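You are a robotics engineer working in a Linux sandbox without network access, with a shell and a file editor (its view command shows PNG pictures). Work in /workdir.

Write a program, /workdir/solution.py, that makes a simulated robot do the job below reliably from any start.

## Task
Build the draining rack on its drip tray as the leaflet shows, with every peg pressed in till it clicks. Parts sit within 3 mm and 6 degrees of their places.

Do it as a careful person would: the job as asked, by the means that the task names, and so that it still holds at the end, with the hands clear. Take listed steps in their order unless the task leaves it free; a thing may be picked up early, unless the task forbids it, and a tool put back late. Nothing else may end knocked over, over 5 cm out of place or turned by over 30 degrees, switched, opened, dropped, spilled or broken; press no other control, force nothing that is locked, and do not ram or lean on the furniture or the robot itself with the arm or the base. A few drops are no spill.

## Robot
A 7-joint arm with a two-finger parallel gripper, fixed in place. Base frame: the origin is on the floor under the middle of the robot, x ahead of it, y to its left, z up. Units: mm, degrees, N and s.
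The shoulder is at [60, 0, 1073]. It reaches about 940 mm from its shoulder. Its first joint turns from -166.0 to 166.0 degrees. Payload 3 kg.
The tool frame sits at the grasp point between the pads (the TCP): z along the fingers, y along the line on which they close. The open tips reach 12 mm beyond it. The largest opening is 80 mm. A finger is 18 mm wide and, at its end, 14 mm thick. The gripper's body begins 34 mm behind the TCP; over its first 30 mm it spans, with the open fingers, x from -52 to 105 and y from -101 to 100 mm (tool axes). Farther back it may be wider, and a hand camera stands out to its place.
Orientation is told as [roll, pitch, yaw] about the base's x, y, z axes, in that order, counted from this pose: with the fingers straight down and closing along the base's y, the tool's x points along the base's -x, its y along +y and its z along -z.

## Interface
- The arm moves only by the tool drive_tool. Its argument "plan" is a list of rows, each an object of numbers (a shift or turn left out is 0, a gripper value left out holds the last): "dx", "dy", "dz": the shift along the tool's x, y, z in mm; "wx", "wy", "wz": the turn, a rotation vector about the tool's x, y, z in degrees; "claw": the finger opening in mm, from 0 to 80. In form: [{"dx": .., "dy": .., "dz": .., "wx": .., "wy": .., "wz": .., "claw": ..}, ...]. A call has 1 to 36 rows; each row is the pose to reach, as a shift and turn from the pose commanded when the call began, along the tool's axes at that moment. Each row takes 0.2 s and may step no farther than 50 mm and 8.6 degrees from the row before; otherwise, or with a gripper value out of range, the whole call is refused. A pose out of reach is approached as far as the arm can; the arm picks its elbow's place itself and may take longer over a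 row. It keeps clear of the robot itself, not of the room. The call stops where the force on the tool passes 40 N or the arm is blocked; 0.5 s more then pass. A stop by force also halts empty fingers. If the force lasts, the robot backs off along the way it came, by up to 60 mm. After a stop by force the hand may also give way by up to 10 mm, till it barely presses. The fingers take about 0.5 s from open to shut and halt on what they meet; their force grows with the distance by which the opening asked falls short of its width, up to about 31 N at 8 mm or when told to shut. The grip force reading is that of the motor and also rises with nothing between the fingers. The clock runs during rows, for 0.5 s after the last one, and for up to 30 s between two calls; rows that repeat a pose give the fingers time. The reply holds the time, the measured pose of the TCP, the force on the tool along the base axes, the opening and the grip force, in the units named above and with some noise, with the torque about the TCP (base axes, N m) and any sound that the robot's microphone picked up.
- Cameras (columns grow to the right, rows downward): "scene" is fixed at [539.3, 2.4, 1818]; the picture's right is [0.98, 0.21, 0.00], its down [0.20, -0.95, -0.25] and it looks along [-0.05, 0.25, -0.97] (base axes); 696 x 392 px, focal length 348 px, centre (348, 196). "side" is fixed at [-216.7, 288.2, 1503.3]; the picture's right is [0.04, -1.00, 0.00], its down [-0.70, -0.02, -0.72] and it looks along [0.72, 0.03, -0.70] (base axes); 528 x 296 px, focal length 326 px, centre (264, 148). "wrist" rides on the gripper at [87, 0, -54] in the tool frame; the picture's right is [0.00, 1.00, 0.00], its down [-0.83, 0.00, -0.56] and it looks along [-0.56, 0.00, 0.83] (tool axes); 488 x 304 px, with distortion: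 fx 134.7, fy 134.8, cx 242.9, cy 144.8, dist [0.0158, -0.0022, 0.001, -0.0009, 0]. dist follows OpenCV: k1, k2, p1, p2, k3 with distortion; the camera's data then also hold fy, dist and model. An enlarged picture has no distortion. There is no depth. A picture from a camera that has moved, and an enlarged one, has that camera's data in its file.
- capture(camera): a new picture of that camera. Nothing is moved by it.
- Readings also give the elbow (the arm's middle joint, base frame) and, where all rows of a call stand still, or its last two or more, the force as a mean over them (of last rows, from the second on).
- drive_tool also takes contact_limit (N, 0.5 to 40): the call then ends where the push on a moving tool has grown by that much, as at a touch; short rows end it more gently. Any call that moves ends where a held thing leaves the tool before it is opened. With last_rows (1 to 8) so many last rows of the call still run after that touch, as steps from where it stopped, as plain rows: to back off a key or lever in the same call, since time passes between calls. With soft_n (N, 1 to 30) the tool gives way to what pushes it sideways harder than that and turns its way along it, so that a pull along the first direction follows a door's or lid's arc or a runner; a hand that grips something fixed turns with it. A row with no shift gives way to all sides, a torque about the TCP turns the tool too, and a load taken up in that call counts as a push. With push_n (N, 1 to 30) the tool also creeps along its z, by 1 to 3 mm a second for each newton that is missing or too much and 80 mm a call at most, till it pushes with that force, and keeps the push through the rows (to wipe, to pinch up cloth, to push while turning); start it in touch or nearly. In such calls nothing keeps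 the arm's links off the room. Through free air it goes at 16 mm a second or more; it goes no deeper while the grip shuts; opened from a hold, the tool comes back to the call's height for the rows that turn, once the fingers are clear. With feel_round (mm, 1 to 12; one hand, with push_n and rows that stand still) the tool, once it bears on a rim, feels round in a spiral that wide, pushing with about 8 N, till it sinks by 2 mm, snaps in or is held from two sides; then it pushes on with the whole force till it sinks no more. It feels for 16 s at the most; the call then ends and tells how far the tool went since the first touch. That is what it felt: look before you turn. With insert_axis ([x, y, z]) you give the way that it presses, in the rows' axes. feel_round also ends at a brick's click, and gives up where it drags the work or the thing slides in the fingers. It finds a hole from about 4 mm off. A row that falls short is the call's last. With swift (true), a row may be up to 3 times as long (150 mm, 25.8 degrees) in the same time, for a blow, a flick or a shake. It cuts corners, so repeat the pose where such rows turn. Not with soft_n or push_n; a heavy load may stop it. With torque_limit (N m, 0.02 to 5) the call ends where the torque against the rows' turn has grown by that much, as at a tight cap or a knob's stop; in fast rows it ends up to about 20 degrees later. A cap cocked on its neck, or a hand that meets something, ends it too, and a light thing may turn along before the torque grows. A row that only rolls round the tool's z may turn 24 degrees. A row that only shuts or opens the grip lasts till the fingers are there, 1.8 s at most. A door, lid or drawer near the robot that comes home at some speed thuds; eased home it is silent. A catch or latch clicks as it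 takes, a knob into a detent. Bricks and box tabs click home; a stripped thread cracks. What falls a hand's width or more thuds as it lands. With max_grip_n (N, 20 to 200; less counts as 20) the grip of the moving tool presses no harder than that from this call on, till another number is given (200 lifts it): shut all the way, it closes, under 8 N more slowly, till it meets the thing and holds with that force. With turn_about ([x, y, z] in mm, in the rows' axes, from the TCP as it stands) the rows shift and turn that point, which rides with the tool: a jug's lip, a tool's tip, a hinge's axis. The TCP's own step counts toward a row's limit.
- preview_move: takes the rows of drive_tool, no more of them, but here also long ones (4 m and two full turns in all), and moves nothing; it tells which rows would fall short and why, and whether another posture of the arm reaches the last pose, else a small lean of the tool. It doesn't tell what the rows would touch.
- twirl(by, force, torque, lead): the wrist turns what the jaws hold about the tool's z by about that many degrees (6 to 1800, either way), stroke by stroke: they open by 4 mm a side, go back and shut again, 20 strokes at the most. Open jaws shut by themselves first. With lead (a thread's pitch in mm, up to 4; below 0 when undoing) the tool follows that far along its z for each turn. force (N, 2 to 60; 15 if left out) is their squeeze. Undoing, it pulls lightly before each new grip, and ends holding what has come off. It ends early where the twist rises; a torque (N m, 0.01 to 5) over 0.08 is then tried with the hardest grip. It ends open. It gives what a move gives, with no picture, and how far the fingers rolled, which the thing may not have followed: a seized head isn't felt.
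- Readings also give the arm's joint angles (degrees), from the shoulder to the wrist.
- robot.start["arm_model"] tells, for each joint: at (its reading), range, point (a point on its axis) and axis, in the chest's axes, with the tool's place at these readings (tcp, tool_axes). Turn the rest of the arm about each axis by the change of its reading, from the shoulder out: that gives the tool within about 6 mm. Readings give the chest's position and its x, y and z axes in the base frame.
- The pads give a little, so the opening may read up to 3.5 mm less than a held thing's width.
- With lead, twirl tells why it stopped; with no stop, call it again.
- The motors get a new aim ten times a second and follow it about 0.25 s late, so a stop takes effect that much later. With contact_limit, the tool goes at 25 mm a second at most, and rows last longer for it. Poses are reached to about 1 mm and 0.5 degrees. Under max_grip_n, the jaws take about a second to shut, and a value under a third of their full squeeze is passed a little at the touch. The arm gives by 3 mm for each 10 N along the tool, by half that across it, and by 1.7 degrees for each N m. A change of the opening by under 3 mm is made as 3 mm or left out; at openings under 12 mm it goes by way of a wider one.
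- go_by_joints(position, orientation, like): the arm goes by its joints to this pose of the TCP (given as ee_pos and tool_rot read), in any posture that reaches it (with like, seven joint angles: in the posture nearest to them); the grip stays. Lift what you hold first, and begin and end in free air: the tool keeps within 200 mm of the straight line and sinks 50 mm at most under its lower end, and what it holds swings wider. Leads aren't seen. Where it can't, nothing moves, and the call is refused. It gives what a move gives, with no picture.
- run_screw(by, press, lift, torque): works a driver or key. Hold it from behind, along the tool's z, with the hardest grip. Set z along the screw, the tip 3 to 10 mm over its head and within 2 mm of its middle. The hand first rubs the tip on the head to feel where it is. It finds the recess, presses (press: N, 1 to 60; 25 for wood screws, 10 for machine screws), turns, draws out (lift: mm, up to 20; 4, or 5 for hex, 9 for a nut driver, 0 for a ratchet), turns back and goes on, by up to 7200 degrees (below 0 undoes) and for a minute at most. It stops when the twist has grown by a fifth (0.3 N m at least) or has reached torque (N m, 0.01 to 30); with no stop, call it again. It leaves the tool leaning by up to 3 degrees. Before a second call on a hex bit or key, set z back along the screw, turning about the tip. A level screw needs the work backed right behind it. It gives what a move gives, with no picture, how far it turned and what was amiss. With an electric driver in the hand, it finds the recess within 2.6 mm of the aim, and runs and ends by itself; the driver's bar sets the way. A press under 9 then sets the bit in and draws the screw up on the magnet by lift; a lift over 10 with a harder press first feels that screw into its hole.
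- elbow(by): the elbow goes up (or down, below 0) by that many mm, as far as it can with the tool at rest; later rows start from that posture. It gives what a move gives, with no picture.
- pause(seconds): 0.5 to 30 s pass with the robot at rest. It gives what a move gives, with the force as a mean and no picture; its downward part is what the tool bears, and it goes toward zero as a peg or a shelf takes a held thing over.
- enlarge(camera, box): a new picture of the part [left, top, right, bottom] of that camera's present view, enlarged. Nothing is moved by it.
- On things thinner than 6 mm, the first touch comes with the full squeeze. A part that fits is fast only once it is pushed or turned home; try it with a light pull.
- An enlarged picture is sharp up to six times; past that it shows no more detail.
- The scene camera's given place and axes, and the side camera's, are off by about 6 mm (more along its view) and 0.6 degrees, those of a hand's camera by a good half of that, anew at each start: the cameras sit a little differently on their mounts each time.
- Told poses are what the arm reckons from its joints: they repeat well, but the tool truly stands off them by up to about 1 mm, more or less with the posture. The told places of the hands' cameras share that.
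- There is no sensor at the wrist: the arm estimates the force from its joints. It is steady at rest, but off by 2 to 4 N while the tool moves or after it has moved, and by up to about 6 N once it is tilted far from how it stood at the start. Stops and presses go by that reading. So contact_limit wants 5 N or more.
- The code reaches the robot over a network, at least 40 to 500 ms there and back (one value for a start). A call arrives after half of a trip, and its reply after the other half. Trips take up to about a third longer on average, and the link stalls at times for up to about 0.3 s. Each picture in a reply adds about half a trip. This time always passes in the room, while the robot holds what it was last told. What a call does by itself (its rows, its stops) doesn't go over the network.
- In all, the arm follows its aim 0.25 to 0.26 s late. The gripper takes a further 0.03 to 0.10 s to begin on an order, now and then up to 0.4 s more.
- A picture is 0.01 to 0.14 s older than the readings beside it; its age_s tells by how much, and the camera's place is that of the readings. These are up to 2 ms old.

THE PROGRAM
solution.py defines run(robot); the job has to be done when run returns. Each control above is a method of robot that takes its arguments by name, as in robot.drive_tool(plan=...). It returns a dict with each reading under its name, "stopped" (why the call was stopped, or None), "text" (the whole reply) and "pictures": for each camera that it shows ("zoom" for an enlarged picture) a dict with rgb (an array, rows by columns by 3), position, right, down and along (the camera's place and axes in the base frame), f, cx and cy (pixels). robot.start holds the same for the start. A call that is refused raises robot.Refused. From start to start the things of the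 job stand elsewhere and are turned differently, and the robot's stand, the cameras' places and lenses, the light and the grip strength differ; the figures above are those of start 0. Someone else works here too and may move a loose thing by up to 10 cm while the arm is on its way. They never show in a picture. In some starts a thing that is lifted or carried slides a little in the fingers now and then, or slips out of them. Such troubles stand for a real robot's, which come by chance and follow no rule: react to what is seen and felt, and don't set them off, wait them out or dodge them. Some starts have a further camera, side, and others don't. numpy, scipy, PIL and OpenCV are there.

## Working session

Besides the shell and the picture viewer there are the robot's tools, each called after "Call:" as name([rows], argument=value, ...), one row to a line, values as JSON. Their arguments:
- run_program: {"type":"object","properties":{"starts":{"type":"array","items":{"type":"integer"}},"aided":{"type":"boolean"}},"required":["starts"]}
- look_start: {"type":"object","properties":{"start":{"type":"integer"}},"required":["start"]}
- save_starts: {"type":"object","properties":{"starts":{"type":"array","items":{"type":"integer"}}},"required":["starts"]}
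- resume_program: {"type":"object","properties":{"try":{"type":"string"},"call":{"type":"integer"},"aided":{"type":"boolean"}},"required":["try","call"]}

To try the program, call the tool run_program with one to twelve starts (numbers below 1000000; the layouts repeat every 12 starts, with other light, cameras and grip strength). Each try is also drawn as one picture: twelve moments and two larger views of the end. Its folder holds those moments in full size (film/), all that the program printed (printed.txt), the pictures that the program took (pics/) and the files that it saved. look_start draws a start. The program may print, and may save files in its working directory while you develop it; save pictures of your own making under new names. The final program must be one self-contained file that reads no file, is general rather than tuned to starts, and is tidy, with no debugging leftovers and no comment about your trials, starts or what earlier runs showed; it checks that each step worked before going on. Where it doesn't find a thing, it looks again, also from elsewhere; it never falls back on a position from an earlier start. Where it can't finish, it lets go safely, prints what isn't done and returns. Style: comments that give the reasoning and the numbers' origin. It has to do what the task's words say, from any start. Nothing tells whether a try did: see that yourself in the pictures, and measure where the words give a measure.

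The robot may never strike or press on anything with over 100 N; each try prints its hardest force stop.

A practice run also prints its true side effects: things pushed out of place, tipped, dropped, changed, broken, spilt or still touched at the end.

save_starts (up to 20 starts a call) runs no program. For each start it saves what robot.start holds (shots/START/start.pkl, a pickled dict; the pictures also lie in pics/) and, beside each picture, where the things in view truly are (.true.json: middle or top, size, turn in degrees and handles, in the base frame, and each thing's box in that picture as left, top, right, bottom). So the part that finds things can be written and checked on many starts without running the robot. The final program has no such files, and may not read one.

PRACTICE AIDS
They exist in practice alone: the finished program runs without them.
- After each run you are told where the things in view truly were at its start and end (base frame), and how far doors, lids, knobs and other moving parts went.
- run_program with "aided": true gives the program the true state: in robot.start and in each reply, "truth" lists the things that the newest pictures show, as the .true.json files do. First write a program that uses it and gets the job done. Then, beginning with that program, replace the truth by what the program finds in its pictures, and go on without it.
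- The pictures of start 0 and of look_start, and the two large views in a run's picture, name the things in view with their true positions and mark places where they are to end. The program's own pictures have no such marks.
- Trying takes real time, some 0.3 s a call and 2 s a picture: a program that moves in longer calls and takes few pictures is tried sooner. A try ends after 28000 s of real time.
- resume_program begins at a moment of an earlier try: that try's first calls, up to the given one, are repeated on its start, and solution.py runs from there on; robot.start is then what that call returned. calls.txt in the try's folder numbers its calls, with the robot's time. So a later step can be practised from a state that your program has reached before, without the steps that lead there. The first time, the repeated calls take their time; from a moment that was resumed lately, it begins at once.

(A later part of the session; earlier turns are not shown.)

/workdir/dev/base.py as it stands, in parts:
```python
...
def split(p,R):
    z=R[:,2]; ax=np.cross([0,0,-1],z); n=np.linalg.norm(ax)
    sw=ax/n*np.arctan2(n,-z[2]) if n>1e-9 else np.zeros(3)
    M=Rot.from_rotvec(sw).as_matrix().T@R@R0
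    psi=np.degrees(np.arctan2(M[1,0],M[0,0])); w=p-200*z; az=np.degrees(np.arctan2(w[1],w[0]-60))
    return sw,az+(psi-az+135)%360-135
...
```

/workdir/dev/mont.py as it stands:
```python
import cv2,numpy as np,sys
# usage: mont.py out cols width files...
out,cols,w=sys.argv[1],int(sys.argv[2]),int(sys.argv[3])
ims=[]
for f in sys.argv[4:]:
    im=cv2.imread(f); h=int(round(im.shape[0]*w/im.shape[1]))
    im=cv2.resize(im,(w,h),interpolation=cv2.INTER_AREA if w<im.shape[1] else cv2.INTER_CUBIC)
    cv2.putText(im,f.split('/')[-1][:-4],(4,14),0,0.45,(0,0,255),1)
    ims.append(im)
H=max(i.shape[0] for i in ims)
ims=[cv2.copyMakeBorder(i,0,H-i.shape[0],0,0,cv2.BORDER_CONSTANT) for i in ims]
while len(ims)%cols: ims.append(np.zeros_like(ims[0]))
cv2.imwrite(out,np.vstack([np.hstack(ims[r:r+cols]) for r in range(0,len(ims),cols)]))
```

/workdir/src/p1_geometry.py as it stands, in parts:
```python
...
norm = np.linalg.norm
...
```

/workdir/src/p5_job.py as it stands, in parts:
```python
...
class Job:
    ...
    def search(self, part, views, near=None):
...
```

Call:
run_program(starts=[20400,20401,20403,20405,20406,20408,20409,20410], aided=true)

```text
start 20400: the program ran to its end; ended at 728 s after 628 calls; force stops 0; side effects: none; picture: runs/055_start20400/film.png
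truly, at the start (base frame, mm): short bearer middle [463.0, 209.0, 758.0], turned -41.0 degrees; short bearer middle [412.0, 467.0, 758.0], turned -129.0 degrees; peg rail middle [332.0, 516.0, 758.0], turned 45.0 degrees; peg rail middle [227.0, 596.0, 740.0], turned 45.0 degrees; cutlery pot middle [573.0, 44.0, 790.0], turned 45.0 degrees; cutlery divider middle [855.0, -1.0, 799.0], turned -140.0 degrees; plate peg middle [643.0, 49.0, 785.0], turned -45.0 degrees; plate peg middle [682.0, 88.0, 785.0], turned -45.0 degrees; plate peg middle [721.0, 127.0, 785.0], turned -45.0 degrees; plate peg middle [760.0, 166.0, 785.0], turned -45.0 degrees; plate peg middle [679.0, 14.0, 785.0], turned -45.0 degrees; plate peg middle [718.0, 53.0, 785.0], turned -45.0 degrees; plate peg middle [757.0, 92.0, 785.0], turned -45.0 degrees; plate peg middle [796.0, 131.0, 785.0], turned -45.0 degrees; tall glass peg middle [799.0, 205.0, 810.0], turned -45.0 degrees; tall glass peg middle [834.0, 170.0, 810.0], turned -45.0 degrees
truly, at the end (base frame, mm): short bearer middle [599.0, 271.0, 765.0], turned 45.0 degrees; short bearer middle [469.0, 401.0, 765.0], turned -135.0 degrees; peg rail middle [564.0, 365.0, 777.0], turned -45.0 degrees; peg rail middle [504.0, 306.0, 777.0], turned -45.0 degrees; cutlery pot middle [687.0, 245.0, 797.0], turned 60.0 degrees; cutlery divider middle [687.0, 245.0, 810.0], turned -136.0 degrees; plate peg middle [519.0, 410.0, 815.0], turned -4.0 degrees; plate peg middle [579.0, 350.0, 815.0], turned -22.0 degrees; plate peg middle [459.0, 350.0, 815.0], turned -10.0 degrees; plate peg middle [519.0, 291.0, 815.0], turned 31.0 degrees; plate peg middle [549.0, 380.0, 815.0], turned -75.0 degrees; plate peg middle [608.0, 321.0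, 815.0], turned -94.0 degrees; plate peg middle [489.0, 321.0, 815.0], turned -51.0 degrees; plate peg middle [549.0, 262.0, 815.0], turned -131.0 degrees; tall glass peg middle [602.0, 191.0, 817.0], turned -30.0 degrees; tall glass peg middle [636.0, 157.0, 817.0], turned -57.0 degrees
rail: it is no longer where it was
The rack is built, and every peg has clicked.

start 20401: the program ran to its end; ended at 884 s after 772 calls; force stops 0; side effects: none; picture: runs/055_start20401/film.png
truly, at the start (base frame, mm): short bearer middle [325.0, 566.0, 758.0], turned 45.0 degrees; short bearer middle [286.0, 605.0, 758.0], turned 45.0 degrees; peg rail middle [262.0, 658.0, 758.0], turned 45.0 degrees; peg rail middle [145.0, 665.0, 758.0], turned -107.0 degrees; cutlery pot middle [873.0, 253.0, 790.0], turned 102.0 degrees; cutlery divider middle [711.0, 166.0, 799.0], turned 122.0 degrees; plate peg middle [573.0, 191.0, 785.0], turned -45.0 degrees; plate peg middle [612.0, 230.0, 785.0], turned -45.0 degrees; plate peg middle [651.0, 269.0, 785.0], turned -45.0 degrees; plate peg middle [689.0, 308.0, 785.0], turned -45.0 degrees; plate peg middle [608.0, 156.0, 785.0], turned -45.0 degrees; plate peg middle [647.0, 194.0, 785.0], turned -45.0 degrees; plate peg middle [686.0, 233.0, 785.0], turned -45.0 degrees; plate peg middle [725.0, 272.0, 785.0], turned -45.0 degrees; tall glass peg middle [728.0, 346.0, 810.0], turned -45.0 degrees; tall glass peg middle [764.0, 311.0, 810.0], turned -45.0 degrees
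truly, at the end (base frame, mm): short bearer middle [399.0, 543.0, 765.0], turned 45.0 degrees; short bearer middle [529.0, 413.0, 765.0], turned 45.0 degrees; peg rail middle [494.0, 508.0, 777.0], turned 135.0 degrees; peg rail middle [434.0, 448.0, 777.0], turned -45.0 degrees; cutlery pot middle [617.0, 387.0, 797.0], turned -158.0 degrees; cutlery divider middle [616.0, 387.0, 810.0], turned 135.0 degrees; plate peg middle [449.0, 552.0, 815.0], turned -8.0 degrees; plate peg middle [509.0, 493.0, 815.0], turned 5.0 degrees; plate peg middle [390.0, 493.0, 815.0], turned 6.0 degrees; plate peg middle [449.0, 433.0, 815.0], turned 33.0 degrees; plate peg middle [479.0, 523.0, 816.0], turned 30.0 degrees; plate peg middle [538.0, 463.0, 815.0], turned 11.0 degrees; plate peg middle [419.0, 463.0, 815.0], turned -4.0 degrees; plate peg middle [479.0, 403.0, 815.0], turned -6.0 degrees; tall glass peg middle [531.0, 333.0, 817.0], turned -156.0 degrees; tall glass peg middle [565.0, 299.0, 817.0], turned -71.0 degrees
pot: it slipped out of the fingers
tall peg: its hole was not found
The rack is built, and every peg has clicked.

start 20403: the program ran to its end; ended at 755 s after 606 calls; force stops 0; side effects: none; picture: runs/055_start20403/film.png
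truly, at the start (base frame, mm): short bearer middle [396.0, 566.0, 758.0], turned 45.0 degrees; short bearer middle [357.0, 605.0, 758.0], turned 45.0 degrees; peg rail middle [322.0, 702.0, 758.0], turned 30.0 degrees; peg rail middle [358.0, 450.0, 758.0], turned 133.0 degrees; cutlery pot middle [568.0, 213.0, 790.0], turned -15.0 degrees; cutlery divider middle [783.0, 176.0, 799.0], turned -87.0 degrees; plate peg middle [643.0, 191.0, 785.0], turned -45.0 degrees; plate peg middle [682.0, 230.0, 785.0], turned -45.0 degrees; plate peg middle [721.0, 269.0, 785.0], turned -45.0 degrees; plate peg middle [760.0, 308.0, 785.0], turned -45.0 degrees; plate peg middle [679.0, 156.0, 785.0], turned -45.0 degrees; plate peg middle [718.0, 194.0, 785.0], turned -45.0 degrees; plate peg middle [757.0, 233.0, 785.0], turned -45.0 degrees; plate peg middle [796.0, 272.0, 785.0], turned -45.0 degrees; tall glass peg middle [799.0, 346.0, 810.0], turned -45.0 degrees; tall glass peg middle [834.0, 311.0, 810.0], turned -45.0 degrees
truly, at the end (base frame, mm): short bearer middle [470.0, 543.0, 765.0], turned 45.0 degrees; short bearer middle [600.0, 413.0, 765.0], turned 45.0 degrees; peg rail middle [505.0, 449.0, 777.0], turned 135.0 degrees; peg rail middle [565.0, 508.0, 777.0], turned 135.0 degrees; cutlery pot middle [688.0, 386.0, 797.0], turned 138.0 degrees; cutlery divider middle [687.0, 386.0, 810.0], turned -44.0 degrees; plate peg middle [520.0, 552.0, 815.0], turned -2.0 degrees; plate peg middle [580.0, 493.0, 815.0], turned 56.0 degrees; plate peg middle [460.0, 493.0, 815.0], turned 7.0 degrees; plate peg middle [520.0, 434.0, 815.0], turned 35.0 degrees; plate peg middle [550.0, 523.0, 815.0], turned 30.0 degrees; plate peg middle [609.0, 463.0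, 815.0], turned -77.0 degrees; plate peg middle [490.0, 464.0, 815.0], turned 56.0 degrees; plate peg middle [549.0, 404.0, 815.0], turned -4.0 degrees; tall glass peg middle [601.0, 333.0, 817.0], turned -25.0 degrees; tall glass peg middle [636.0, 299.0, 817.0], turned -68.0 degrees
pot: it slipped out of the fingers
The rack is built, and every peg has clicked.

start 20405: the program ran to its end; ended at 803 s after 649 calls; force stops 0; side effects: none; picture: runs/055_start20405/film.png
truly, at the start (base frame, mm): short bearer middle [342.0, 250.0, 758.0], turned 143.0 degrees; short bearer middle [251.0, 499.0, 758.0], turned 45.0 degrees; peg rail middle [197.0, 520.0, 758.0], turned 46.0 degrees; peg rail middle [122.0, 624.0, 743.0], turned -136.0 degrees; cutlery pot middle [827.0, 90.0, 790.0], turned -90.0 degrees; cutlery divider middle [801.0, -51.0, 749.0], turned -147.0 degrees; plate peg middle [537.0, 85.0, 785.0], turned -45.0 degrees; plate peg middle [576.0, 124.0, 785.0], turned -45.0 degrees; plate peg middle [615.0, 163.0, 785.0], turned -45.0 degrees; plate peg middle [654.0, 202.0, 785.0], turned -45.0 degrees; plate peg middle [573.0, 49.0, 785.0], turned -45.0 degrees; plate peg middle [612.0, 88.0, 785.0], turned -45.0 degrees; plate peg middle [651.0, 127.0, 785.0], turned -45.0 degrees; plate peg middle [689.0, 166.0, 785.0], turned -45.0 degrees; tall glass peg middle [693.0, 240.0, 810.0], turned -45.0 degrees; tall glass peg middle [728.0, 205.0, 810.0], turned -45.0 degrees
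truly, at the end (base frame, mm): short bearer middle [363.0, 437.0, 765.0], turned -135.0 degrees; short bearer middle [493.0, 307.0, 765.0], turned 45.0 degrees; peg rail middle [458.0, 402.0, 777.0], turned 135.0 degrees; peg rail middle [398.0, 342.0, 777.0], turned -45.0 degrees; cutlery pot middle [582.0, 281.0, 797.0], turned -101.0 degrees; cutlery divider middle [582.0, 281.0, 810.0], turned 45.0 degrees; plate peg middle [413.0, 447.0, 815.0], turned 21.0 degrees; plate peg middle [473.0, 387.0, 816.0], turned -59.0 degrees; plate peg middle [353.0, 387.0, 815.0], turned -61.0 degrees; plate peg middle [412.0, 327.0, 815.0], turned 72.0 degrees; plate peg middle [443.0, 417.0, 815.0], turned 27.0 degrees; plate peg middle [502.0, 357.0, 815.0], turned -83.0 degrees; plate peg middle [383.0, 357.0, 815.0], turned 33.0 degrees; plate peg middle [442.0, 298.0, 816.0], turned -135.0 degrees; tall glass peg middle [496.0, 227.0, 817.0], turned -19.0 degrees; tall glass peg middle [530.0, 193.0, 817.0], turned -61.0 degrees
pot: it slipped out of the fingers
The rack is built, and every peg has clicked.

start 20406: the program ran to its end; ended at 994 s after 694 calls; force stops 0; side effects: none; picture: runs/055_start20406/film.png
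truly, at the start (base frame, mm): short bearer middle [391.0, 323.0, 758.0], turned -39.0 degrees; short bearer middle [357.0, 534.0, 758.0], turned 45.0 degrees; peg rail middle [332.0, 587.0, 758.0], turned 45.0 degrees; peg rail middle [262.0, 619.0, 758.0], turned 65.0 degrees; cutlery pot middle [921.0, 120.0, 790.0], turned -43.0 degrees; cutlery divider middle [739.0, -28.0, 799.0], turned 57.0 degrees; plate peg middle [643.0, 120.0, 785.0], turned -45.0 degrees; plate peg middle [682.0, 159.0, 785.0], turned -45.0 degrees; plate peg middle [721.0, 198.0, 785.0], turned -45.0 degrees; plate peg middle [760.0, 237.0, 785.0], turned -45.0 degrees; plate peg middle [679.0, 85.0, 785.0], turned -45.0 degrees; plate peg middle [718.0, 124.0, 785.0], turned -45.0 degrees; plate peg middle [757.0, 163.0, 785.0], turned -45.0 degrees; plate peg middle [796.0, 202.0, 785.0], turned -45.0 degrees; tall glass peg middle [799.0, 276.0, 810.0], turned -45.0 degrees; tall glass peg middle [834.0, 240.0, 810.0], turned -45.0 degrees
truly, at the end (base frame, mm): short bearer middle [469.0, 473.0, 765.0], turned 45.0 degrees; short bearer middle [599.0, 342.0, 765.0], turned 45.0 degrees; peg rail middle [564.0, 438.0, 777.0], turned -45.0 degrees; peg rail middle [504.0, 378.0, 777.0], turned -45.0 degrees; cutlery pot middle [687.0, 317.0, 797.0], turned -95.0 degrees; cutlery divider middle [687.0, 317.0, 810.0], turned 45.0 degrees; plate peg middle [520.0, 482.0, 815.0], turned -11.0 degrees; plate peg middle [579.0, 423.0, 815.0], turned 16.0 degrees; plate peg middle [460.0, 422.0, 815.0], turned -17.0 degrees; plate peg middle [519.0, 363.0, 815.0], turned 57.0 degrees; plate peg middle [549.0, 453.0, 815.0], turned -54.0 degrees; plate peg middle [609.0, 393.0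, 815.0], turned -85.0 degrees; plate peg middle [490.0, 392.0, 816.0], turned 31.0 degrees; plate peg middle [549.0, 333.0, 815.0], turned -135.0 degrees; tall glass peg middle [602.0, 262.0, 817.0], turned -18.0 degrees; tall glass peg middle [636.0, 229.0, 817.0], turned -63.0 degrees
bearer: it slipped out of the fingers
rail: it slipped out of the fingers
pot: it slipped out of the fingers
divider: it slipped out of the fingers
The rack is built, and every peg has clicked.

start 20408: the program ran to its end; ended at 827 s after 636 calls; force stops 0; side effects: none; picture: runs/055_start20408/film.png
truly, at the start (base frame, mm): short bearer middle [431.0, 530.0, 758.0], turned 45.0 degrees; short bearer middle [456.0, 308.0, 758.0], turned -32.0 degrees; peg rail middle [368.0, 622.0, 758.0], turned 45.0 degrees; peg rail middle [277.0, 614.0, 758.0], turned -136.0 degrees; cutlery pot middle [853.0, 163.0, 790.0], turned -14.0 degrees; cutlery divider middle [768.0, 75.0, 799.0], turned 116.0 degrees; plate peg middle [679.0, 156.0, 785.0], turned -45.0 degrees; plate peg middle [718.0, 194.0, 785.0], turned -45.0 degrees; plate peg middle [757.0, 233.0, 785.0], turned -45.0 degrees; plate peg middle [796.0, 272.0, 785.0], turned -45.0 degrees; plate peg middle [714.0, 120.0, 785.0], turned -45.0 degrees; plate peg middle [753.0, 159.0, 785.0], turned -45.0 degrees; plate peg middle [792.0, 198.0, 785.0], turned -45.0 degrees; plate peg middle [831.0, 237.0, 785.0], turned -45.0 degrees; tall glass peg middle [834.0, 311.0, 810.0], turned -45.0 degrees; tall glass peg middle [870.0, 276.0, 810.0], turned -45.0 degrees
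truly, at the end (base frame, mm): short bearer middle [505.0, 507.0, 765.0], turned 45.0 degrees; short bearer middle [635.0, 377.0, 765.0], turned 45.0 degrees; peg rail middle [600.0, 472.0, 777.0], turned -45.0 degrees; peg rail middle [540.0, 413.0, 777.0], turned 135.0 degrees; cutlery pot middle [723.0, 352.0, 797.0], turned -11.0 degrees; cutlery divider middle [722.0, 351.0, 810.0], turned 134.0 degrees; plate peg middle [555.0, 517.0, 815.0], turned -14.0 degrees; plate peg middle [615.0, 457.0, 815.0], turned -61.0 degrees; plate peg middle [496.0, 457.0, 815.0], turned -1.0 degrees; plate peg middle [555.0, 398.0, 815.0], turned 39.0 degrees; plate peg middle [585.0, 487.0, 815.0], turned -57.0 degrees; plate peg middle [644.0, 428.0, 815.0], turned 48.0 degrees; plate peg middle [526.0, 427.0, 815.0], turned -61.0 degrees; plate peg middle [585.0, 368.0, 815.0], turned -32.0 degrees; tall glass peg middle [637.0, 297.0, 817.0], turned -21.0 degrees; tall glass peg middle [671.0, 263.0, 817.0], turned -4.0 degrees
rail: it slipped out of the fingers
pot: it slipped out of the fingers
The rack is built, and every peg has clicked.

start 20409: the program ran to its end; ended at 614 s after 450 calls; force stops 0; side effects: none; picture: runs/055_start20409/film.png
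truly, at the start (base frame, mm): short bearer middle [395.0, 313.0, 758.0], turned -42.0 degrees; short bearer middle [237.0, 558.0, 758.0], turned 51.0 degrees; peg rail middle [368.0, 552.0, 758.0], turned 45.0 degrees; peg rail middle [329.0, 590.0, 758.0], turned 45.0 degrees; cutlery pot middle [932.0, 62.0, 790.0], turned 120.0 degrees; cutlery divider middle [738.0, -1.0, 799.0], turned -155.0 degrees; plate peg middle [679.0, 85.0, 785.0], turned -45.0 degrees; plate peg middle [718.0, 124.0, 785.0], turned -45.0 degrees; plate peg middle [757.0, 163.0, 785.0], turned -45.0 degrees; plate peg middle [796.0, 202.0, 785.0], turned -45.0 degrees; plate peg middle [714.0, 49.0, 785.0], turned -45.0 degrees; plate peg middle [753.0, 88.0, 785.0], turned -45.0 degrees; plate peg middle [792.0, 127.0, 785.0], turned -45.0 degrees; plate peg middle [831.0, 166.0, 785.0], turned -45.0 degrees; tall glass peg middle [834.0, 240.0, 810.0], turned -45.0 degrees; tall glass peg middle [870.0, 205.0, 810.0], turned -45.0 degrees
truly, at the end (base frame, mm): short bearer middle [564.0, 475.0, 765.0], turned 41.0 degrees; short bearer middle [445.0, 614.0, 765.0], turned 41.0 degrees; peg rail middle [537.0, 572.0, 777.0], turned -50.0 degrees; peg rail middle [473.0, 517.0, 777.0], turned -49.0 degrees; cutlery pot middle [932.0, 62.0, 790.0], turned 120.0 degrees; cutlery divider middle [738.0, -1.0, 799.0], turned -155.0 degrees; plate peg middle [560.0, 443.0, 777.0], turned 15.0 degrees; plate peg middle [718.0, 124.0, 785.0], turned -45.0 degrees; plate peg middle [757.0, 163.0, 785.0], turned -45.0 degrees; plate peg middle [795.0, 202.0, 785.0], turned -45.0 degrees; plate peg middle [714.0, 50.0, 785.0], turned -45.0 degrees; plate peg middle [753.0, 88.0, 785.0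], turned -45.0 degrees; plate peg middle [792.0, 127.0, 785.0], turned -45.0 degrees; plate peg middle [831.0, 166.0, 785.0], turned -45.0 degrees; tall glass peg middle [834.0, 241.0, 810.0], turned -45.0 degrees; tall glass peg middle [870.0, 205.0, 810.0], turned -45.0 degrees
plate peg: it did not click
rail: it was not found
rail: it was not found
rail: it was not found
rail: it was not found
Stopped: a rail could not be brought to its place
Not in place: 1 x bearer, 2 x rail, 8 x plate peg, 1 x pot, 1 x divider, 2 x tall peg

start 20410: the program ran to its end; ended at 1063 s after 721 calls; force stops 0; side effects: none; picture: runs/055_start20410/film.png
truly, at the start (base frame, mm): short bearer middle [361.0, 389.0, 758.0], turned 45.0 degrees; short bearer middle [322.0, 428.0, 758.0], turned 45.0 degrees; peg rail middle [297.0, 481.0, 758.0], turned 45.0 degrees; peg rail middle [258.0, 520.0, 758.0], turned 45.0 degrees; cutlery pot middle [817.0, -59.0, 790.0], turned 60.0 degrees; cutlery divider middle [665.0, -93.0, 799.0], turned -89.0 degrees; plate peg middle [608.0, 14.0, 785.0], turned -45.0 degrees; plate peg middle [647.0, 53.0, 785.0], turned -45.0 degrees; plate peg middle [686.0, 92.0, 785.0], turned -45.0 degrees; plate peg middle [725.0, 131.0, 785.0], turned -45.0 degrees; plate peg middle [643.0, -21.0, 785.0], turned -45.0 degrees; plate peg middle [682.0, 18.0, 785.0], turned -45.0 degrees; plate peg middle [721.0, 57.0, 785.0], turned -45.0 degrees; plate peg middle [760.0, 95.0, 785.0], turned -45.0 degrees; tall glass peg middle [764.0, 170.0, 810.0], turned -45.0 degrees; tall glass peg middle [799.0, 134.0, 810.0], turned -45.0 degrees
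truly, at the end (base frame, mm): short bearer middle [564.0, 236.0, 765.0], turned 45.0 degrees; short bearer middle [433.0, 366.0, 765.0], turned 45.0 degrees; peg rail middle [528.0, 332.0, 777.0], turned -45.0 degrees; peg rail middle [469.0, 271.0, 777.0], turned -45.0 degrees; cutlery pot middle [652.0, 210.0, 797.0], turned -125.0 degrees; cutlery divider middle [651.0, 209.0, 810.0], turned 45.0 degrees; plate peg middle [484.0, 376.0, 815.0], turned -1.0 degrees; plate peg middle [543.0, 317.0, 815.0], turned 25.0 degrees; plate peg middle [424.0, 316.0, 815.0], turned -60.0 degrees; plate peg middle [484.0, 256.0, 815.0], turned 33.0 degrees; plate peg middle [513.0, 346.0, 815.0], turned -105.0 degrees; plate peg middle [572.0, 287.0, 815.0], turned -112.0 degrees; plate peg middle [454.0, 286.0, 815.0], turned -79.0 degrees; plate peg middle [513.0, 227.0, 815.0], turned -60.0 degrees; tall glass peg middle [566.0, 155.0, 817.0], turned -43.0 degrees; tall glass peg middle [600.0, 122.0, 817.0], turned -53.0 degrees
rail: it slipped out of the fingers
rail: it slipped out of the fingers
pot: the arm did not get there
divider: it slipped out of the fingers
The rack is built, and every peg has clicked.
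```

```bash
cd /workdir; grep -n "BRING" runs/055_start20409/log.txt | head; awk 'NR>=38 && NR<=125' runs/055_start20409/log.txt | cut -c1-210
```

```text
20: 58   102 BRING bearer seat 0
27: 84   139 BRING bearer seat 1
35:110   173 BRING rail seat 2
42:136   206 BRING rail seat 3
49:162   240 BRING plate peg seat 4
70:217   304 BRING rail seat 2
74:229   320 BRING rail aside
126   194   CARRY True [39, 39, 38, 38, 53, 56, 56, 56, 56, 56, 56, 56, 56, 56, 56, 68]
127   194   hold d [1.1 0.  0.2] [-0.  -0.  -0.1] s0.97 d0.94 fits1 n 458 w 19.8 ERR[-0.3  1.3  0.3] tilt 0/0 EXP[0.5 0.5 0.6] tilt 0/0 v014_hold
129   195        ['contact_limit'] z 780.0 F [-0.1, 0.8, 1.5] w 19.8 ['TOUCH']
136   206   see rail True [ 0.1 43.  25. ] up[-0.0, 0.0, 1.0] s0.97 d0.97 n1834 c0.81 ERR[-0.5  1.2  0.5] tilt 0/0 v015_rail
136   206 BRING rail seat 3
140   211   see rail True [-324.9  -15.3    6. ] up[0.0, -0.0, 1.0] s0.93 d0.95 n1314 c0.88 ERR[-0.3  2.1  0.6] tilt 0/0 v016_rail
141   211 PLAN rail lean 0>0 grip [-0.  0.  3.] open 44 FINAL [  0.  -42.5  25. ] up[0.0, 0.0, 1.0]
152   228   CARRY True [39, 39, 39, 39, 39, 57, 69, 69, 69, 69, 69, 69, 69, 69, 69, 69]
153   228   hold d [ 1.6 -0.   0.4] [-0.  -0.   0.1] s0.98 d0.95 fits1 n 451 w 19.8 ERR[-0.6  1.4  0.6] tilt 0/0 EXP[0.5 0.3 1. ] tilt 0/0 v017_hold
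155   229        ['contact_limit'] z 780.3 F [-0.3, 0.5, -0.1] w 19.8 ['TOUCH']
162   240   see rail True [ -0.  -41.7  25. ] up[-0.0, 0.0, 1.0] s0.95 d0.96 n1845 c0.83 ERR[0.5 1.4 0.5] tilt 0/0 v018_rail
162   240 BRING plate peg seat 4
166   244   SQUARE [ 23.  25. -22. 110.  12.  48. -13.] [  3.  24.  -0. 109.   0.  47.  -5.] None
167   246   see plate peg True [ 280.6 -125.1   32.9] up[-0.0, 0.0, 1.0] s0.82 d0.78 n254 c0.64 ERR[-0.4  0.9  0.5] tilt 0/0 v019_platepeg
168   246 PLAN plate peg lean 10>10 grip [-0. -0. 12.] open 36 FINAL [-62.9  43.1  63. ] up[0.0, 0.0, 1.0]
179   263   CARRY True [91, 91, 89, 99, 101, 101, 101, 105, 105, 105, 105, 105, 93, 105, 105, 105, 114]
180   263   hold d [ 3.  -0.6 17.1] [ 0.1  0.  -0. ] s0.87 d0.75 fits1 n 106 w 11.1 ERR[-1.3 -0.1  1. ] tilt 1/2 EXP[-1.9  0.4 18.3] tilt 1/2 v020_hold
190   272        [] z 847.8 F [-2.8, 0.1, 6.9] w 11.1 []
191   272        [] z 847.6 F [-3.5, -0.5, 11.3] w 11.1 []
192   273        [] z 847.5 F [-2.6, -0.5, 14.8] w 11.1 []
193   274        [] z 847.3 F [-2.7, -0.3, 19.7] w 11.1 []
194   275        [] z 847.2 F [-2.7, -0.3, 22.8] w 11.1 []
195   276        [] z 847.1 F [-2.3, -0.6, 25.6] w 11.1 []
196   277   hold d [-0.   0.9 -0.1] [-0.1 -0.   0. ] s0.90 d0.81 fits1 n 127 w 11.1 ERR[-0.8  0.8  1.2] tilt 1/2 EXP[-0.2  0.1  1. ] tilt 1/2 v021_hold
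196   277   MISS foot-hole [-1.3 -3.4] d0.60 ERR[-2.6 -1.3 12.6] tilt 7/2 v022_miss
197   277        [] z 847.2 F [0.0, 2.3, 14.8] w 11.1 []
199   282 TROUBLE ('it did not click',) [-64.1  37.8 114.5] up[-0.18, 0.0, -0.98] [28.9, 31.8, 13.5, 109.7, -12.5, 29.7, 5.3] ['0.67']
204   287   TRAY [-0.  0.  0.] ['0.17'] v023_tray
208   291   see rail False [-0.4 42.1 25. ] up[-0.0, -0.0, 1.0] s0.27 d0.24 n1759 c0.18 ERR[ 125.5 -114.1    0.6] tilt 0/0 v024_rail
210   294   SQUARE [ 21.  41.  23.  79. -17.  63. -50.] [ 37.  38.   2.  80.  -1.  62. -59.] None
213   298   see rail False [ 0.6 43.1 25. ] up[-0.0, 0.0, 1.0] s0.27 d0.26 n1399 c0.18 ERR[ 126.9 -114.2    0.6] tilt 0/0 v025_rail
217   304   see rail False [ 0.7 42.  25. ] up[0.0, -0.0, 1.0] s0.25 d0.23 n1177 c0.16 ERR[ 126.2 -115.     0.6] tilt 0/0 v026_rail
217   304 BRING rail seat 2
221   309   see bearer False [91.9  0.3 13. ] up[-0.0, -0.0, 1.0] s0.19 d0.19 n770 c0.05 ERR[  70.1 -167.     0.6] tilt 0/0 v027_bearer
225   314   see bearer False [92.5 -0.2 13. ] up[-0.0, 0.0, 1.0] s0.20 d0.22 n992 c0.08 ERR[  70.2 -167.7    0.6] tilt 0/0 v028_bearer
229   320   see bearer False [91.9 -0.1 13. ] up[-0.0, -0.0, 1.0] s0.21 d0.21 n1109 c0.05 ERR[  69.8 -167.3    0.6] tilt 0/0 v029_bearer
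229   320 BRING rail aside
233   325   see rail False [ -0.3 -43.   25. ] up[0.0, 0.0, 1.0] s0.29 d0.26 n1847 c0.27 ERR[  65.3 -174.3    0.6] tilt 0/0 v030_rail
237   330   see rail False [  0.4 -42.1  25. ] up[-0.0, -0.0, 1.0] s0.33 d0.29 n1482 c0.27 ERR[  66.5 -174.2    0.6] tilt 0/0 v031_rail
241   337   SQUARE [ 55.   7. -20. 129.   3.  44.  57.] [ 40.   6.  -5. 129.   1.  44.  59.] None
242   338   see rail False [  0.3 -42.2  25. ] up[0.0, -0.0, 1.0] s0.37 d0.31 n1256 c0.28 ERR[  66.3 -174.1    0.6] tilt 0/0 v032_rail
246   343   see rail False [-59.7 -27.1   9.6] up[-0.01, 1.0, 0.03] s0.54 d0.47 n1429 c0.53 ERR[  34.6 -121.   -14.8] tilt 88/0 v033_rail
250   349 cands rail [('0.55', [-158, 26, 39]), ('0.53', [-161, 28, 36]), ('0.52', [-133, 25, 33]), ('0.50', [-96, 46, 100])]
254   356   see rail True [-171.4   34.7   24.5] up[-0.0, 0.01, 1.0] s0.93 d0.93 n1735 c0.79 ERR[-0.5  1.7  0.1] tilt 0/0 v034_rail
263   367 cands rail [('0.61', [-173, 131, 8]), ('0.60', [-172, 129, 10]), ('0.57', [-171, 129, 11]), ('0.54', [-177, 131, 9])]
267   374   see rail True [-164.9  119.    24.6] up[-0.0, 0.01, 1.0] s0.93 d0.94 n2054 c0.76 ERR[-0.2  1.6  0.2] tilt 0/0 v035_rail
271   378   see bearer False [68.5 41.  10. ] up[0.0, 1.0, 0.0] s0.34 d0.31 n789 c0.26 ERR[  82.4 -121.6   -2.4] tilt 90/0 v036_bearer
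275   386 cands bearer []
279   390 cands bearer []
291   405   SQUARE [ 52.  16.  24. 103.  -7.  62.   5.] [ 71.  15.   3. 103.  -1.  62.   1.] None
292   407 cands bearer [('0.29', [-558, 203, 59])]
304   422   SQUARE [ 10.  44. -23.  52.  16.  87. -46.] [ -2.  42.   0.  52.   0.  86. -40.] None
305   423 cands bearer [('0.18', [-570, 152, 67])]
305   423 TROUBLE ('it was not found',) [ 456.3 -116.2  350.1] up[-0.01, -0.0, -1.0] [-2.5, 41.9, 0.0, 52.0, 0.2, 85.9, -40.3] ['0.32']
309   429   TRAY [-0.  0.  0.] ['0.16'] v037_tray
313   435   see rail True [-171.    34.6   24.7] up[-0.0, 0.0, 1.0] s0.94 d0.93 n1891 c0.81 ERR[-0.3  1.4  0.2] tilt 0/0 v038_rail
318   440   see bearer False [51.2 46.9 13. ] up[-0.0, -0.0, 1.0] s0.34 d0.34 n868 c0.28 ERR[  74.4 -105.2    0.6] tilt 0/0 v039_bearer
322   445 cands bearer []
326   450 cands bearer []
336   462   SQUARE [ 35.   4.  23. 118.  -2.  58.   1.] [ 47.   4.  11. 119.  -1.  58.   1.] None
339   466 cands bearer [('0.29', [-559, 213, 59])]
351   480 cands bearer [('0.20', [-573, 157, 60]), ('0.16', [-543, 123, 64])]
351   480 TROUBLE ('it was not found',) [ 455.7 -115.7  350.5] up[-0.01, -0.0, -1.0] [1.7, 41.9, -7.7, 52.2, 5.4, 86.0, -42.2] ['0.44']
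355   486   TRAY [-0.  0.  0.] ['0.17'] v040_tray
359   490   see rail True [-171.2   34.6   24.5] up[-0.0, 0.0, 1.0] s0.95 d0.94 n1894 c0.80 ERR[-0.4  1.5  0.1] tilt 0/0 v041_rail
364   496   see bearer False [68.2 41.7 10. ] up[0.0, 1.0, 0.0] s0.37 d0.33 n791 c0.26 ERR[  82.6 -121.    -2.4] tilt 90/0 v042_bearer
368   501 cands bearer []
372   506 cands bearer []
384   519 cands bearer [('0.22', [-562, 216, 54])]
396   532 cands bearer [('0.31', [-107, 85, 50])]
404   546 TROUBLE ('it was not found',) [-141.1   54.1  167.4] up[0.0, 0.0, -1.0] [35.0, 33.2, 16.1, 95.5, -11.1, 53.0, -53.3] ['0.92']
408   557   TRAY [-0.  0.  0.] ['0.17'] v043_tray
412   562   see rail True [-171.1   34.6   24.7] up[-0.0, 0.0, 1.0] s0.95 d0.94 n1895 c0.81 ERR[-0.4  1.4  0.2] tilt 0/0 v044_rail
417   567   see bearer False [50.5 53.7 13.2] up[-0.0, 0.11, 0.99] s0.49 d0.43 n778 c0.31 ERR[  78.7 -100.     0.8] tilt 6/0 v045_bearer
421   574 cands bearer []
425   579 cands bearer []
437   594 cands bearer [('0.23', [-558, 213, 61])]
449   608 cands bearer []
449   608 TROUBLE ('it was not found',) [ 455.5 -115.7  349.8] up[-0.0, -0.0, -1.0] [2.1, 42.1, -8.3, 51.9, 5.5, 86.2, -42.1] ['0.34']
449   608 TROUBLE ('a rail could not be brought to its place',) [ 455.5 -115.7  349.8] up[-0.0, -0.0, -1.0] [2.1, 42.1, -8.3, 51.9, 5.5, 86.2, -42.1] ['0.34']
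450   614 END real 442 s, cpu 104 s
```

View /workdir/runs/055_start20409/film.png

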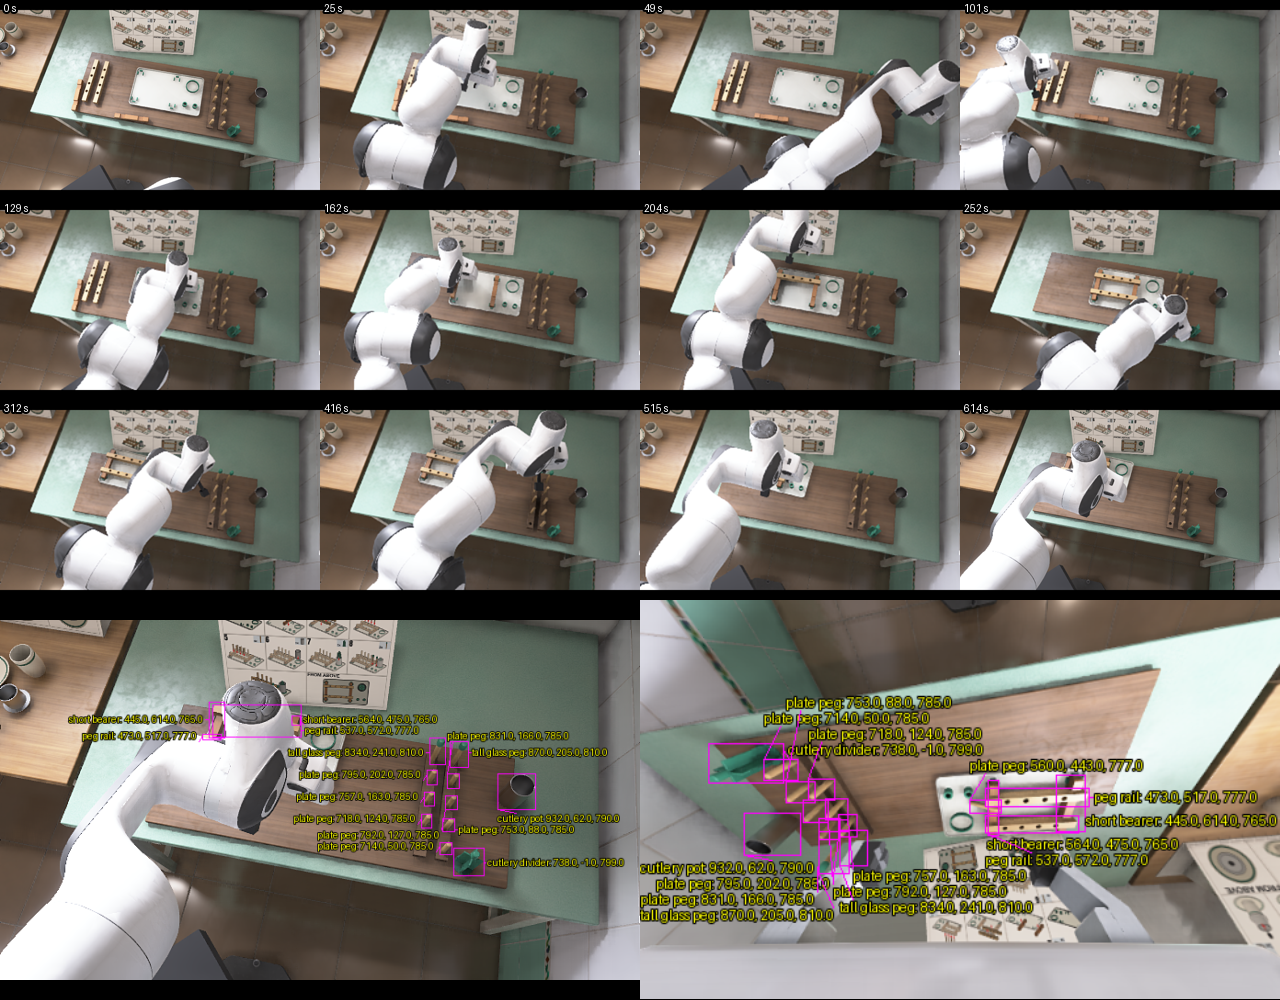

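```bash
cd /workdir; python3 dev/mont.py dev/a.png 3 480 runs/055_start20409/v02[0-2]*.jpg; sed -n 164,204p runs/055_start20409/calls.txt | cut -c1-200; ls runs/055_start20409/pics | wc -l; ls runs/055_start20409/film
```

```text
164 242.4 s enlarge
165 243.9 s drive_tool
166 245.5 s go_by_joints
167 245.6 s enlarge
168 246.1 s enlarge
169 248.3 s drive_tool
170 249.4 s drive_tool
171 249.6 s enlarge
172 251.6 s drive_tool
173 252.4 s drive_tool
174 254.3 s drive_tool
175 255.6 s drive_tool
176 256.9 s drive_tool
177 257.9 s drive_tool
178 262.1 s drive_tool
179 263.0 s drive_tool
180 263.2 s enlarge
181 264.3 s drive_tool
182 265.2 s drive_tool
183 266.1 s drive_tool
184 267.0 s drive_tool
185 267.9 s drive_tool
186 268.8 s drive_tool
187 269.7 s drive_tool
188 270.6 s drive_tool
189 271.5 s drive_tool
190 272.4 s drive_tool
191 273.3 s drive_tool
192 274.2 s drive_tool
193 275.1 s drive_tool
194 275.9 s drive_tool
195 276.9 s drive_tool
196 277.0 s enlarge
197 278.2 s drive_tool
198 280.4 s drive_tool
199 281.9 s drive_tool
200 283.1 s drive_tool
201 285.0 s drive_tool
202 285.2 s enlarge
203 286.7 s drive_tool
204 286.9 s enlarge
376
00_0s.png
01_25s.png
02_49s.png
03_101s.png
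04_129s.png
05_162s.png
06_204s.png
07_252s.png
08_312s.png
09_416s.png
10_515s.png
11_614s.png
```

View /workdir/dev/a.png

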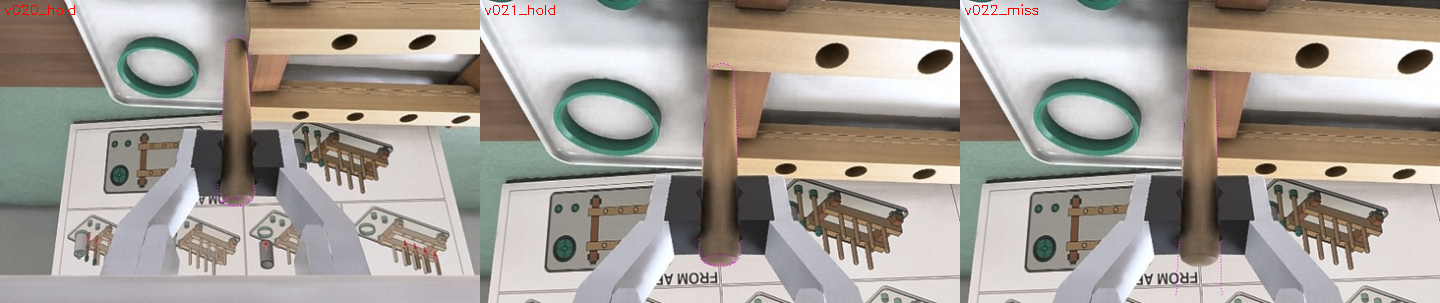

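```bash
cd /workdir
python3 - <<'E'
import glob,re,numpy as np,collections
D=collections.defaultdict(list); n=0; tr=[]
for f in sorted(glob.glob('runs/*/log.txt')):
    if f<'runs/016': continue
    kind=None
    for l in open(f):
        m=re.search(r'PLAN ([a-z ]+) lean',l)
        if m: kind=m.group(1); first=True
        m=re.search(r'hold d \[(.*?)\] \[(.*?)\]',l)
        if m and kind and first:
            first=False; n+=1
            d=np.array(m.group(1).split(),float); t=np.array(m.group(2).split(),float)
            if np.linalg.norm(d)>6: D[kind].append((round(np.linalg.norm(d)),round(np.linalg.norm(t))))
        m=re.search(r"TRAY \[(.*?)\] \['(.*?)'\]",l)
        if m and (float(m.group(2))<.7 or np.linalg.norm(np.array(m.group(1).split(),float))>3): tr.append((f.split('/')[1],m.group(1),m.group(2)))
print(n)
for k,v in D.items(): print(k,len(v),sorted(v))
print(tr)
E
awk '/BRING tall peg/{p=1} p' runs/055_start20401/log.txt | grep -v "\[\] z" | cut -c1-190 | head -60
```

```text
1853
plate peg 27 [(6, 5), (7, 5), (8, 0), (8, 0), (9, 0), (10, 0), (10, 0), (12, 0), (14, 0), (15, 0), (15, 0), (15, 0), (17, 0), (17, 0), (17, 0), (17, 0), (20, 0), (21, 0), (25, 0), (25, 0), (25, 0), (25, 0), (26, 0), (26, 0), (26, 0), (27, 0), (27, 0)]
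divider 7 [(6, 0), (6, 0), (7, 1), (9, 0), (9, 2), (16, 1), (18, 1)]
tall peg 8 [(11, 0), (18, 0), (23, 0), (24, 0), (24, 0), (25, 0), (25, 0), (25, 0)]
bearer 2 [(18, 0), (85, 0)]
pot 5 [(24, 0), (26, 23), (28, 36), (28, 44), (33, 38)]
rail 2 [(44, 0), (44, 1)]
[('024_start4801', '-0.9  4.1 -0. ', '0.95'), ('041_start9609', ' 0.6 -7.5  0. ', '0.90'), ('055_start20403', '0. 0. 0.', '0.62'), ('055_start20409', '-0.  0.  0.', '0.17'), ('055_start20409', '-0.  0.  0.', '0.16'), ('055_start20409', '-0.  0.  0.', '0.17'), ('055_start20409', '-0.  0.  0.', '0.17')]
535   651 BRING tall peg seat 14
539   656   see tall peg True [284.6 100.3  57.5] up[-0.08, -0.1, 0.99] s0.89 d0.82 n366 c0.75 ERR[-0.6  0.6 -1.3] tilt 7/7 v051_tallpeg
540   656 PLAN tall peg lean 5>0 grip [-0. -0. 46.] open 41 FINAL [150. -55.  65.] up[0.0, 0.0, 1.0]
551   672   CARRY True [149, 150, 168, 192, 216, 216, 216, 216, 192, 168, 160, 160]
552   672   hold d [ 0.   0.5 -0. ] [ 0.2 -0.  -0. ] s0.51 d0.54 fits1 n 189 w 15.9 ERR[-1.6  4.5 -2. ] tilt 0/4 EXP[-1.3  4.1 -2. ] tilt 0/4 v052_hold
564   682   ROCK False [-0.9 -1.7 16.4] left 16.6
565   682   hold d [ 0.  0. -0.] [ 0. -0. -0.] s0.49 d0.61 fits1 n 190 w 15.8 ERR[-1.1  4.  -2.2] tilt 0/4 EXP[-1.1  3.9 -2.2] tilt 0/4 v053_hold
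565   682   MISS foot-hole [-1.1 -1.5] d0.41 ERR[-2.5  3.3 -0.3] tilt 2/4 v054_miss
577   692   ROCK False [-1.8  0.6 14.4] left 18.4
578   692   hold d [0.3 0.2 1.5] [ 0.1  0.  -0. ] s0.51 d0.62 fits1 n 185 w 15.8 ERR[-1.6  3.4 -1.9] tilt 0/4 EXP[-1.3  3.4 -0.4] tilt 0/4 v055_hold
578   692   MISS foot-hole [-0.2 -1.5] d0.42 ERR[-3.   2.8 -0.3] tilt 2/4 v056_miss
590   702   ROCK False [-3.2 -0.7 16.7] left 18.1
591   702   hold d [-0.2 -0.3 -0.8] [-0.1  0.   0. ] s0.43 d0.45 fits1 n 191 w 15.8 ERR[-2.9  3.4  0.2] tilt 1/4 EXP[-3.1  3.6 -0.6] tilt 1/4 v057_hold
591   702   MISS foot-hole [-0.7 -1.1] d0.46 ERR[-4.3  2.7 -0.3] tilt 1/4 v058_miss
603   712   ROCK False [-1.   1.3 15.8] left 18.4
604   712   hold d [0.3 0.2 1.5] [ 0.1 -0.  -0. ] s0.52 d0.56 fits1 n 179 w 15.6 ERR[-3.   3.1 -2. ] tilt 1/5 EXP[-2.8  2.9 -0.4] tilt 1/5 v059_hold
604   712   MISS foot-hole [-0.6 -2.3] d0.54 ERR[-5.2  2.  -0.3] tilt 2/5 v060_miss
618   724   ROCK False [-4.7 -0.8 14.3] left 18.0
619   724   hold d [0.  0.1 0.1] [ 0. -0. -0.] s0.39 d0.36 fits1 n 150 w 15.6 ERR[-4.9  2.4 -0.8] tilt 1/6 EXP[-4.8  2.2 -0.8] tilt 1/6 v061_hold
619   724   MISS foot-hole [2.6 8.9] d0.43 ERR[-2.2  3.9 -0.5] tilt 5/6 v062_miss
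631   734   ROCK False [-0.3  0.2 15.6] left 18.0
632   734   hold d [ 0.2 -0.4  1.1] [-0.1  0.   0. ] s0.48 d0.57 fits1 n 185 w 15.4 ERR[-1.   4.7 -1.8] tilt 1/4 EXP[-1.1  5.1 -0.7] tilt 1/4 v063_hold
632   734   MISS foot-hole [-0.8 -0.6] d0.40 ERR[-1.3  4.2 -0.3] tilt 0/4 v064_miss
644   744   ROCK False [-1.1 -0.6 13.7] left 18.5
645   744   hold d [ 0.2 -0.1  1.5] [-0.  0.  0.] s0.50 d0.60 fits1 n 184 w 15.4 ERR[-0.8  3.6 -1.8] tilt 0/3 EXP[-0.8  3.7 -0.3] tilt 0/3 v065_hold
645   744   MISS foot-hole [ 0.4 -2.1] d0.40 ERR[-1.6  2.9 -0.3] tilt 1/3 v066_miss
656   753   ROCK False [-2.5 -1.8 12.8] left 18.6
657   753   hold d [0.3 0.1 1.4] [ 0.1 -0.  -0. ] s0.47 d0.56 fits1 n 184 w 15.4 ERR[-1.1  3.6 -1.7] tilt 0/3 EXP[-1.   3.5 -0.2] tilt 0/3 v067_hold
657   753   MISS foot-hole [-0.8 -0.5] d0.41 ERR[-2.6  2.5 -0.3] tilt 2/3 v068_miss
659   755 TROUBLE ('its hole was not found',) [154.6 -53.8 130.8] up[-0.17, 0.01, -0.99] [32.3, 18.4, 2.5, 128.3, -2.5, 23.9, 6.8] ['0.64']
663   762   CARRY True [144, 142, 142, 142, 142, 142, 142, 142, 142, 142, 142, 142, 142, 142, 131]
664   762   hold d [-0.  -0.4  0.1] [-0.1 -0.   0. ] s0.36 d0.34 fits1 n 160 w 15.4 ERR[ 0.9  2.7 -0.9] tilt 0/4 EXP[ 1.1  3.  -0.7] tilt 0/4 v069_hold
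666   763        ['contact_limit'] z 852.6 F [1.4, 0.1, -0.4] w 15.4 ['TOUCH']
673   774   TRAY [0. 0. 0.] ['0.92'] v070_tray
677   778   see tall peg False [ 362.4 -131.9   58. ] up[-0.0, 0.0, 1.0] s0.24 d0.27 n340 c0.12 ERR[-31.5 -45.7  44.2] tilt 0/77 v071_tallpeg
681   783 cands tall peg [('0.43', [350, -75, 14]), ('0.43', [350, -75, 13]), ('0.42', [351, -75, 13]), ('0.42', [350, -75, 13])]
681   783 cands tall peg [('0.43', [350, -75, 14]), ('0.43', [350, -75, 13]), ('0.42', [351, -75, 13]), ('0.42', [350, -75, 13])]
685   792   see tall peg True [351.9 -76.5  12.8] up[-0.96, 0.18, 0.23] s0.97 d0.96 n472 c0.88 ERR[ 0.2  1.  -1. ] tilt 77/77 v072_tallpeg
686   792 PLAN tall peg lean 37>40 grip [-0.  0. 52.] open 41 FINAL [150. -55.  65.] up[0.0, 0.0, 1.0]
693   803        ['contact_limit'] z 776.1 F [-0.1, 0.2, -1.4] w 40.5 ['TOUCH']
698   814   CARRY True [107, 87, 84, 95, 102, 109, 115, 121, 127, 132, 137, 141, 143, 151, 151, 151, 151, 151, 160]
699   814   hold d [ 0.2 -0.   0. ] [-0.   0.1  0. ] s0.74 d0.66 fits1 n 147 w 15.9 ERR[ 0.3  1.1 -0.4] tilt 0/1 EXP[ 0.4  1.2 -0.3] tilt 0/1 v073_hold
713   827 BRING tall peg seat 15
718   832   see tall peg True [330.2  94.2  57.9] up[-0.0, 0.0, 1.0] s0.90 d0.89 n338 c0.71 ERR[-0.5  1.1 -0.9] tilt 0/0 v074_tallpeg
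719   832 PLAN tall peg lean 0>0 grip [ 0.  0. 46.] open 41 FINAL [198. -55.  65.] up[0.0, 0.0, 1.0]
730   845   CARRY True [150, 150, 150, 150, 150, 150, 149, 153, 154]
731   845   hold d [-0.1  0.3  0.6] [-0.  -0.2 -0. ] s0.96 d0.96 fits1 n 182 w 15.8 ERR[-0.3  0.5 -1.2] tilt 0/0 EXP[-0.4  0.2 -0.6] tilt 0/0 v075_hold
750   862   see bearer True [92.2  0.4 13. ] up[0.0, 0.0, 1.0] s0.91 d0.88 n633 c0.64 ERR[-0.3  0.8 -0.8] tilt 0/0 v076_bearer
754   865   SQUARE [ 44.  29.  21. 104. -13.  50.  13.] [ 62.  27.   2. 104.  -1.  49.   5.] None
755   867   see bearer True [-91.8   0.6  13. ] up[0.0, 0.0, 1.0] s0.91 d0.87 n649 c0.68 ERR[-0.3  1.  -0.8] tilt 0/0 v077_bearer
759   870   see rail True [ 0.6 43.4 25. ] up[-0.0, 0.01, 1.0] s0.89 d0.90 n1716 c0.69 ERR[ 0.3  1.  -0.8] tilt 0/0 v078_rail
763   874   see rail True [  0.5 -41.2  25. ] up[-0.0, 0.01, 1.0] s0.87 d0.90 n1719 c0.64 ERR[ 0.5  1.1 -0.8] tilt 0/0 v079_rail
767   879   see pot True [172.7  44.4  45. ] up[-0.0, 0.01, 1.0] s0.89 d0.89 n943 c0.61 ERR[-0.2  1.1 -0.8] tilt 0/0 v080_pot
771   881   see divider True [172.3  43.6  58. ] up[-0.0, -0.0, 1.0] s0.93 d0.94 n345 c0.75 ERR[-0.   0.8 -0.8] tilt 0/0 yaw 0.2/0 v081_divider
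772   884 END real 604 s, cpu 92 s
```

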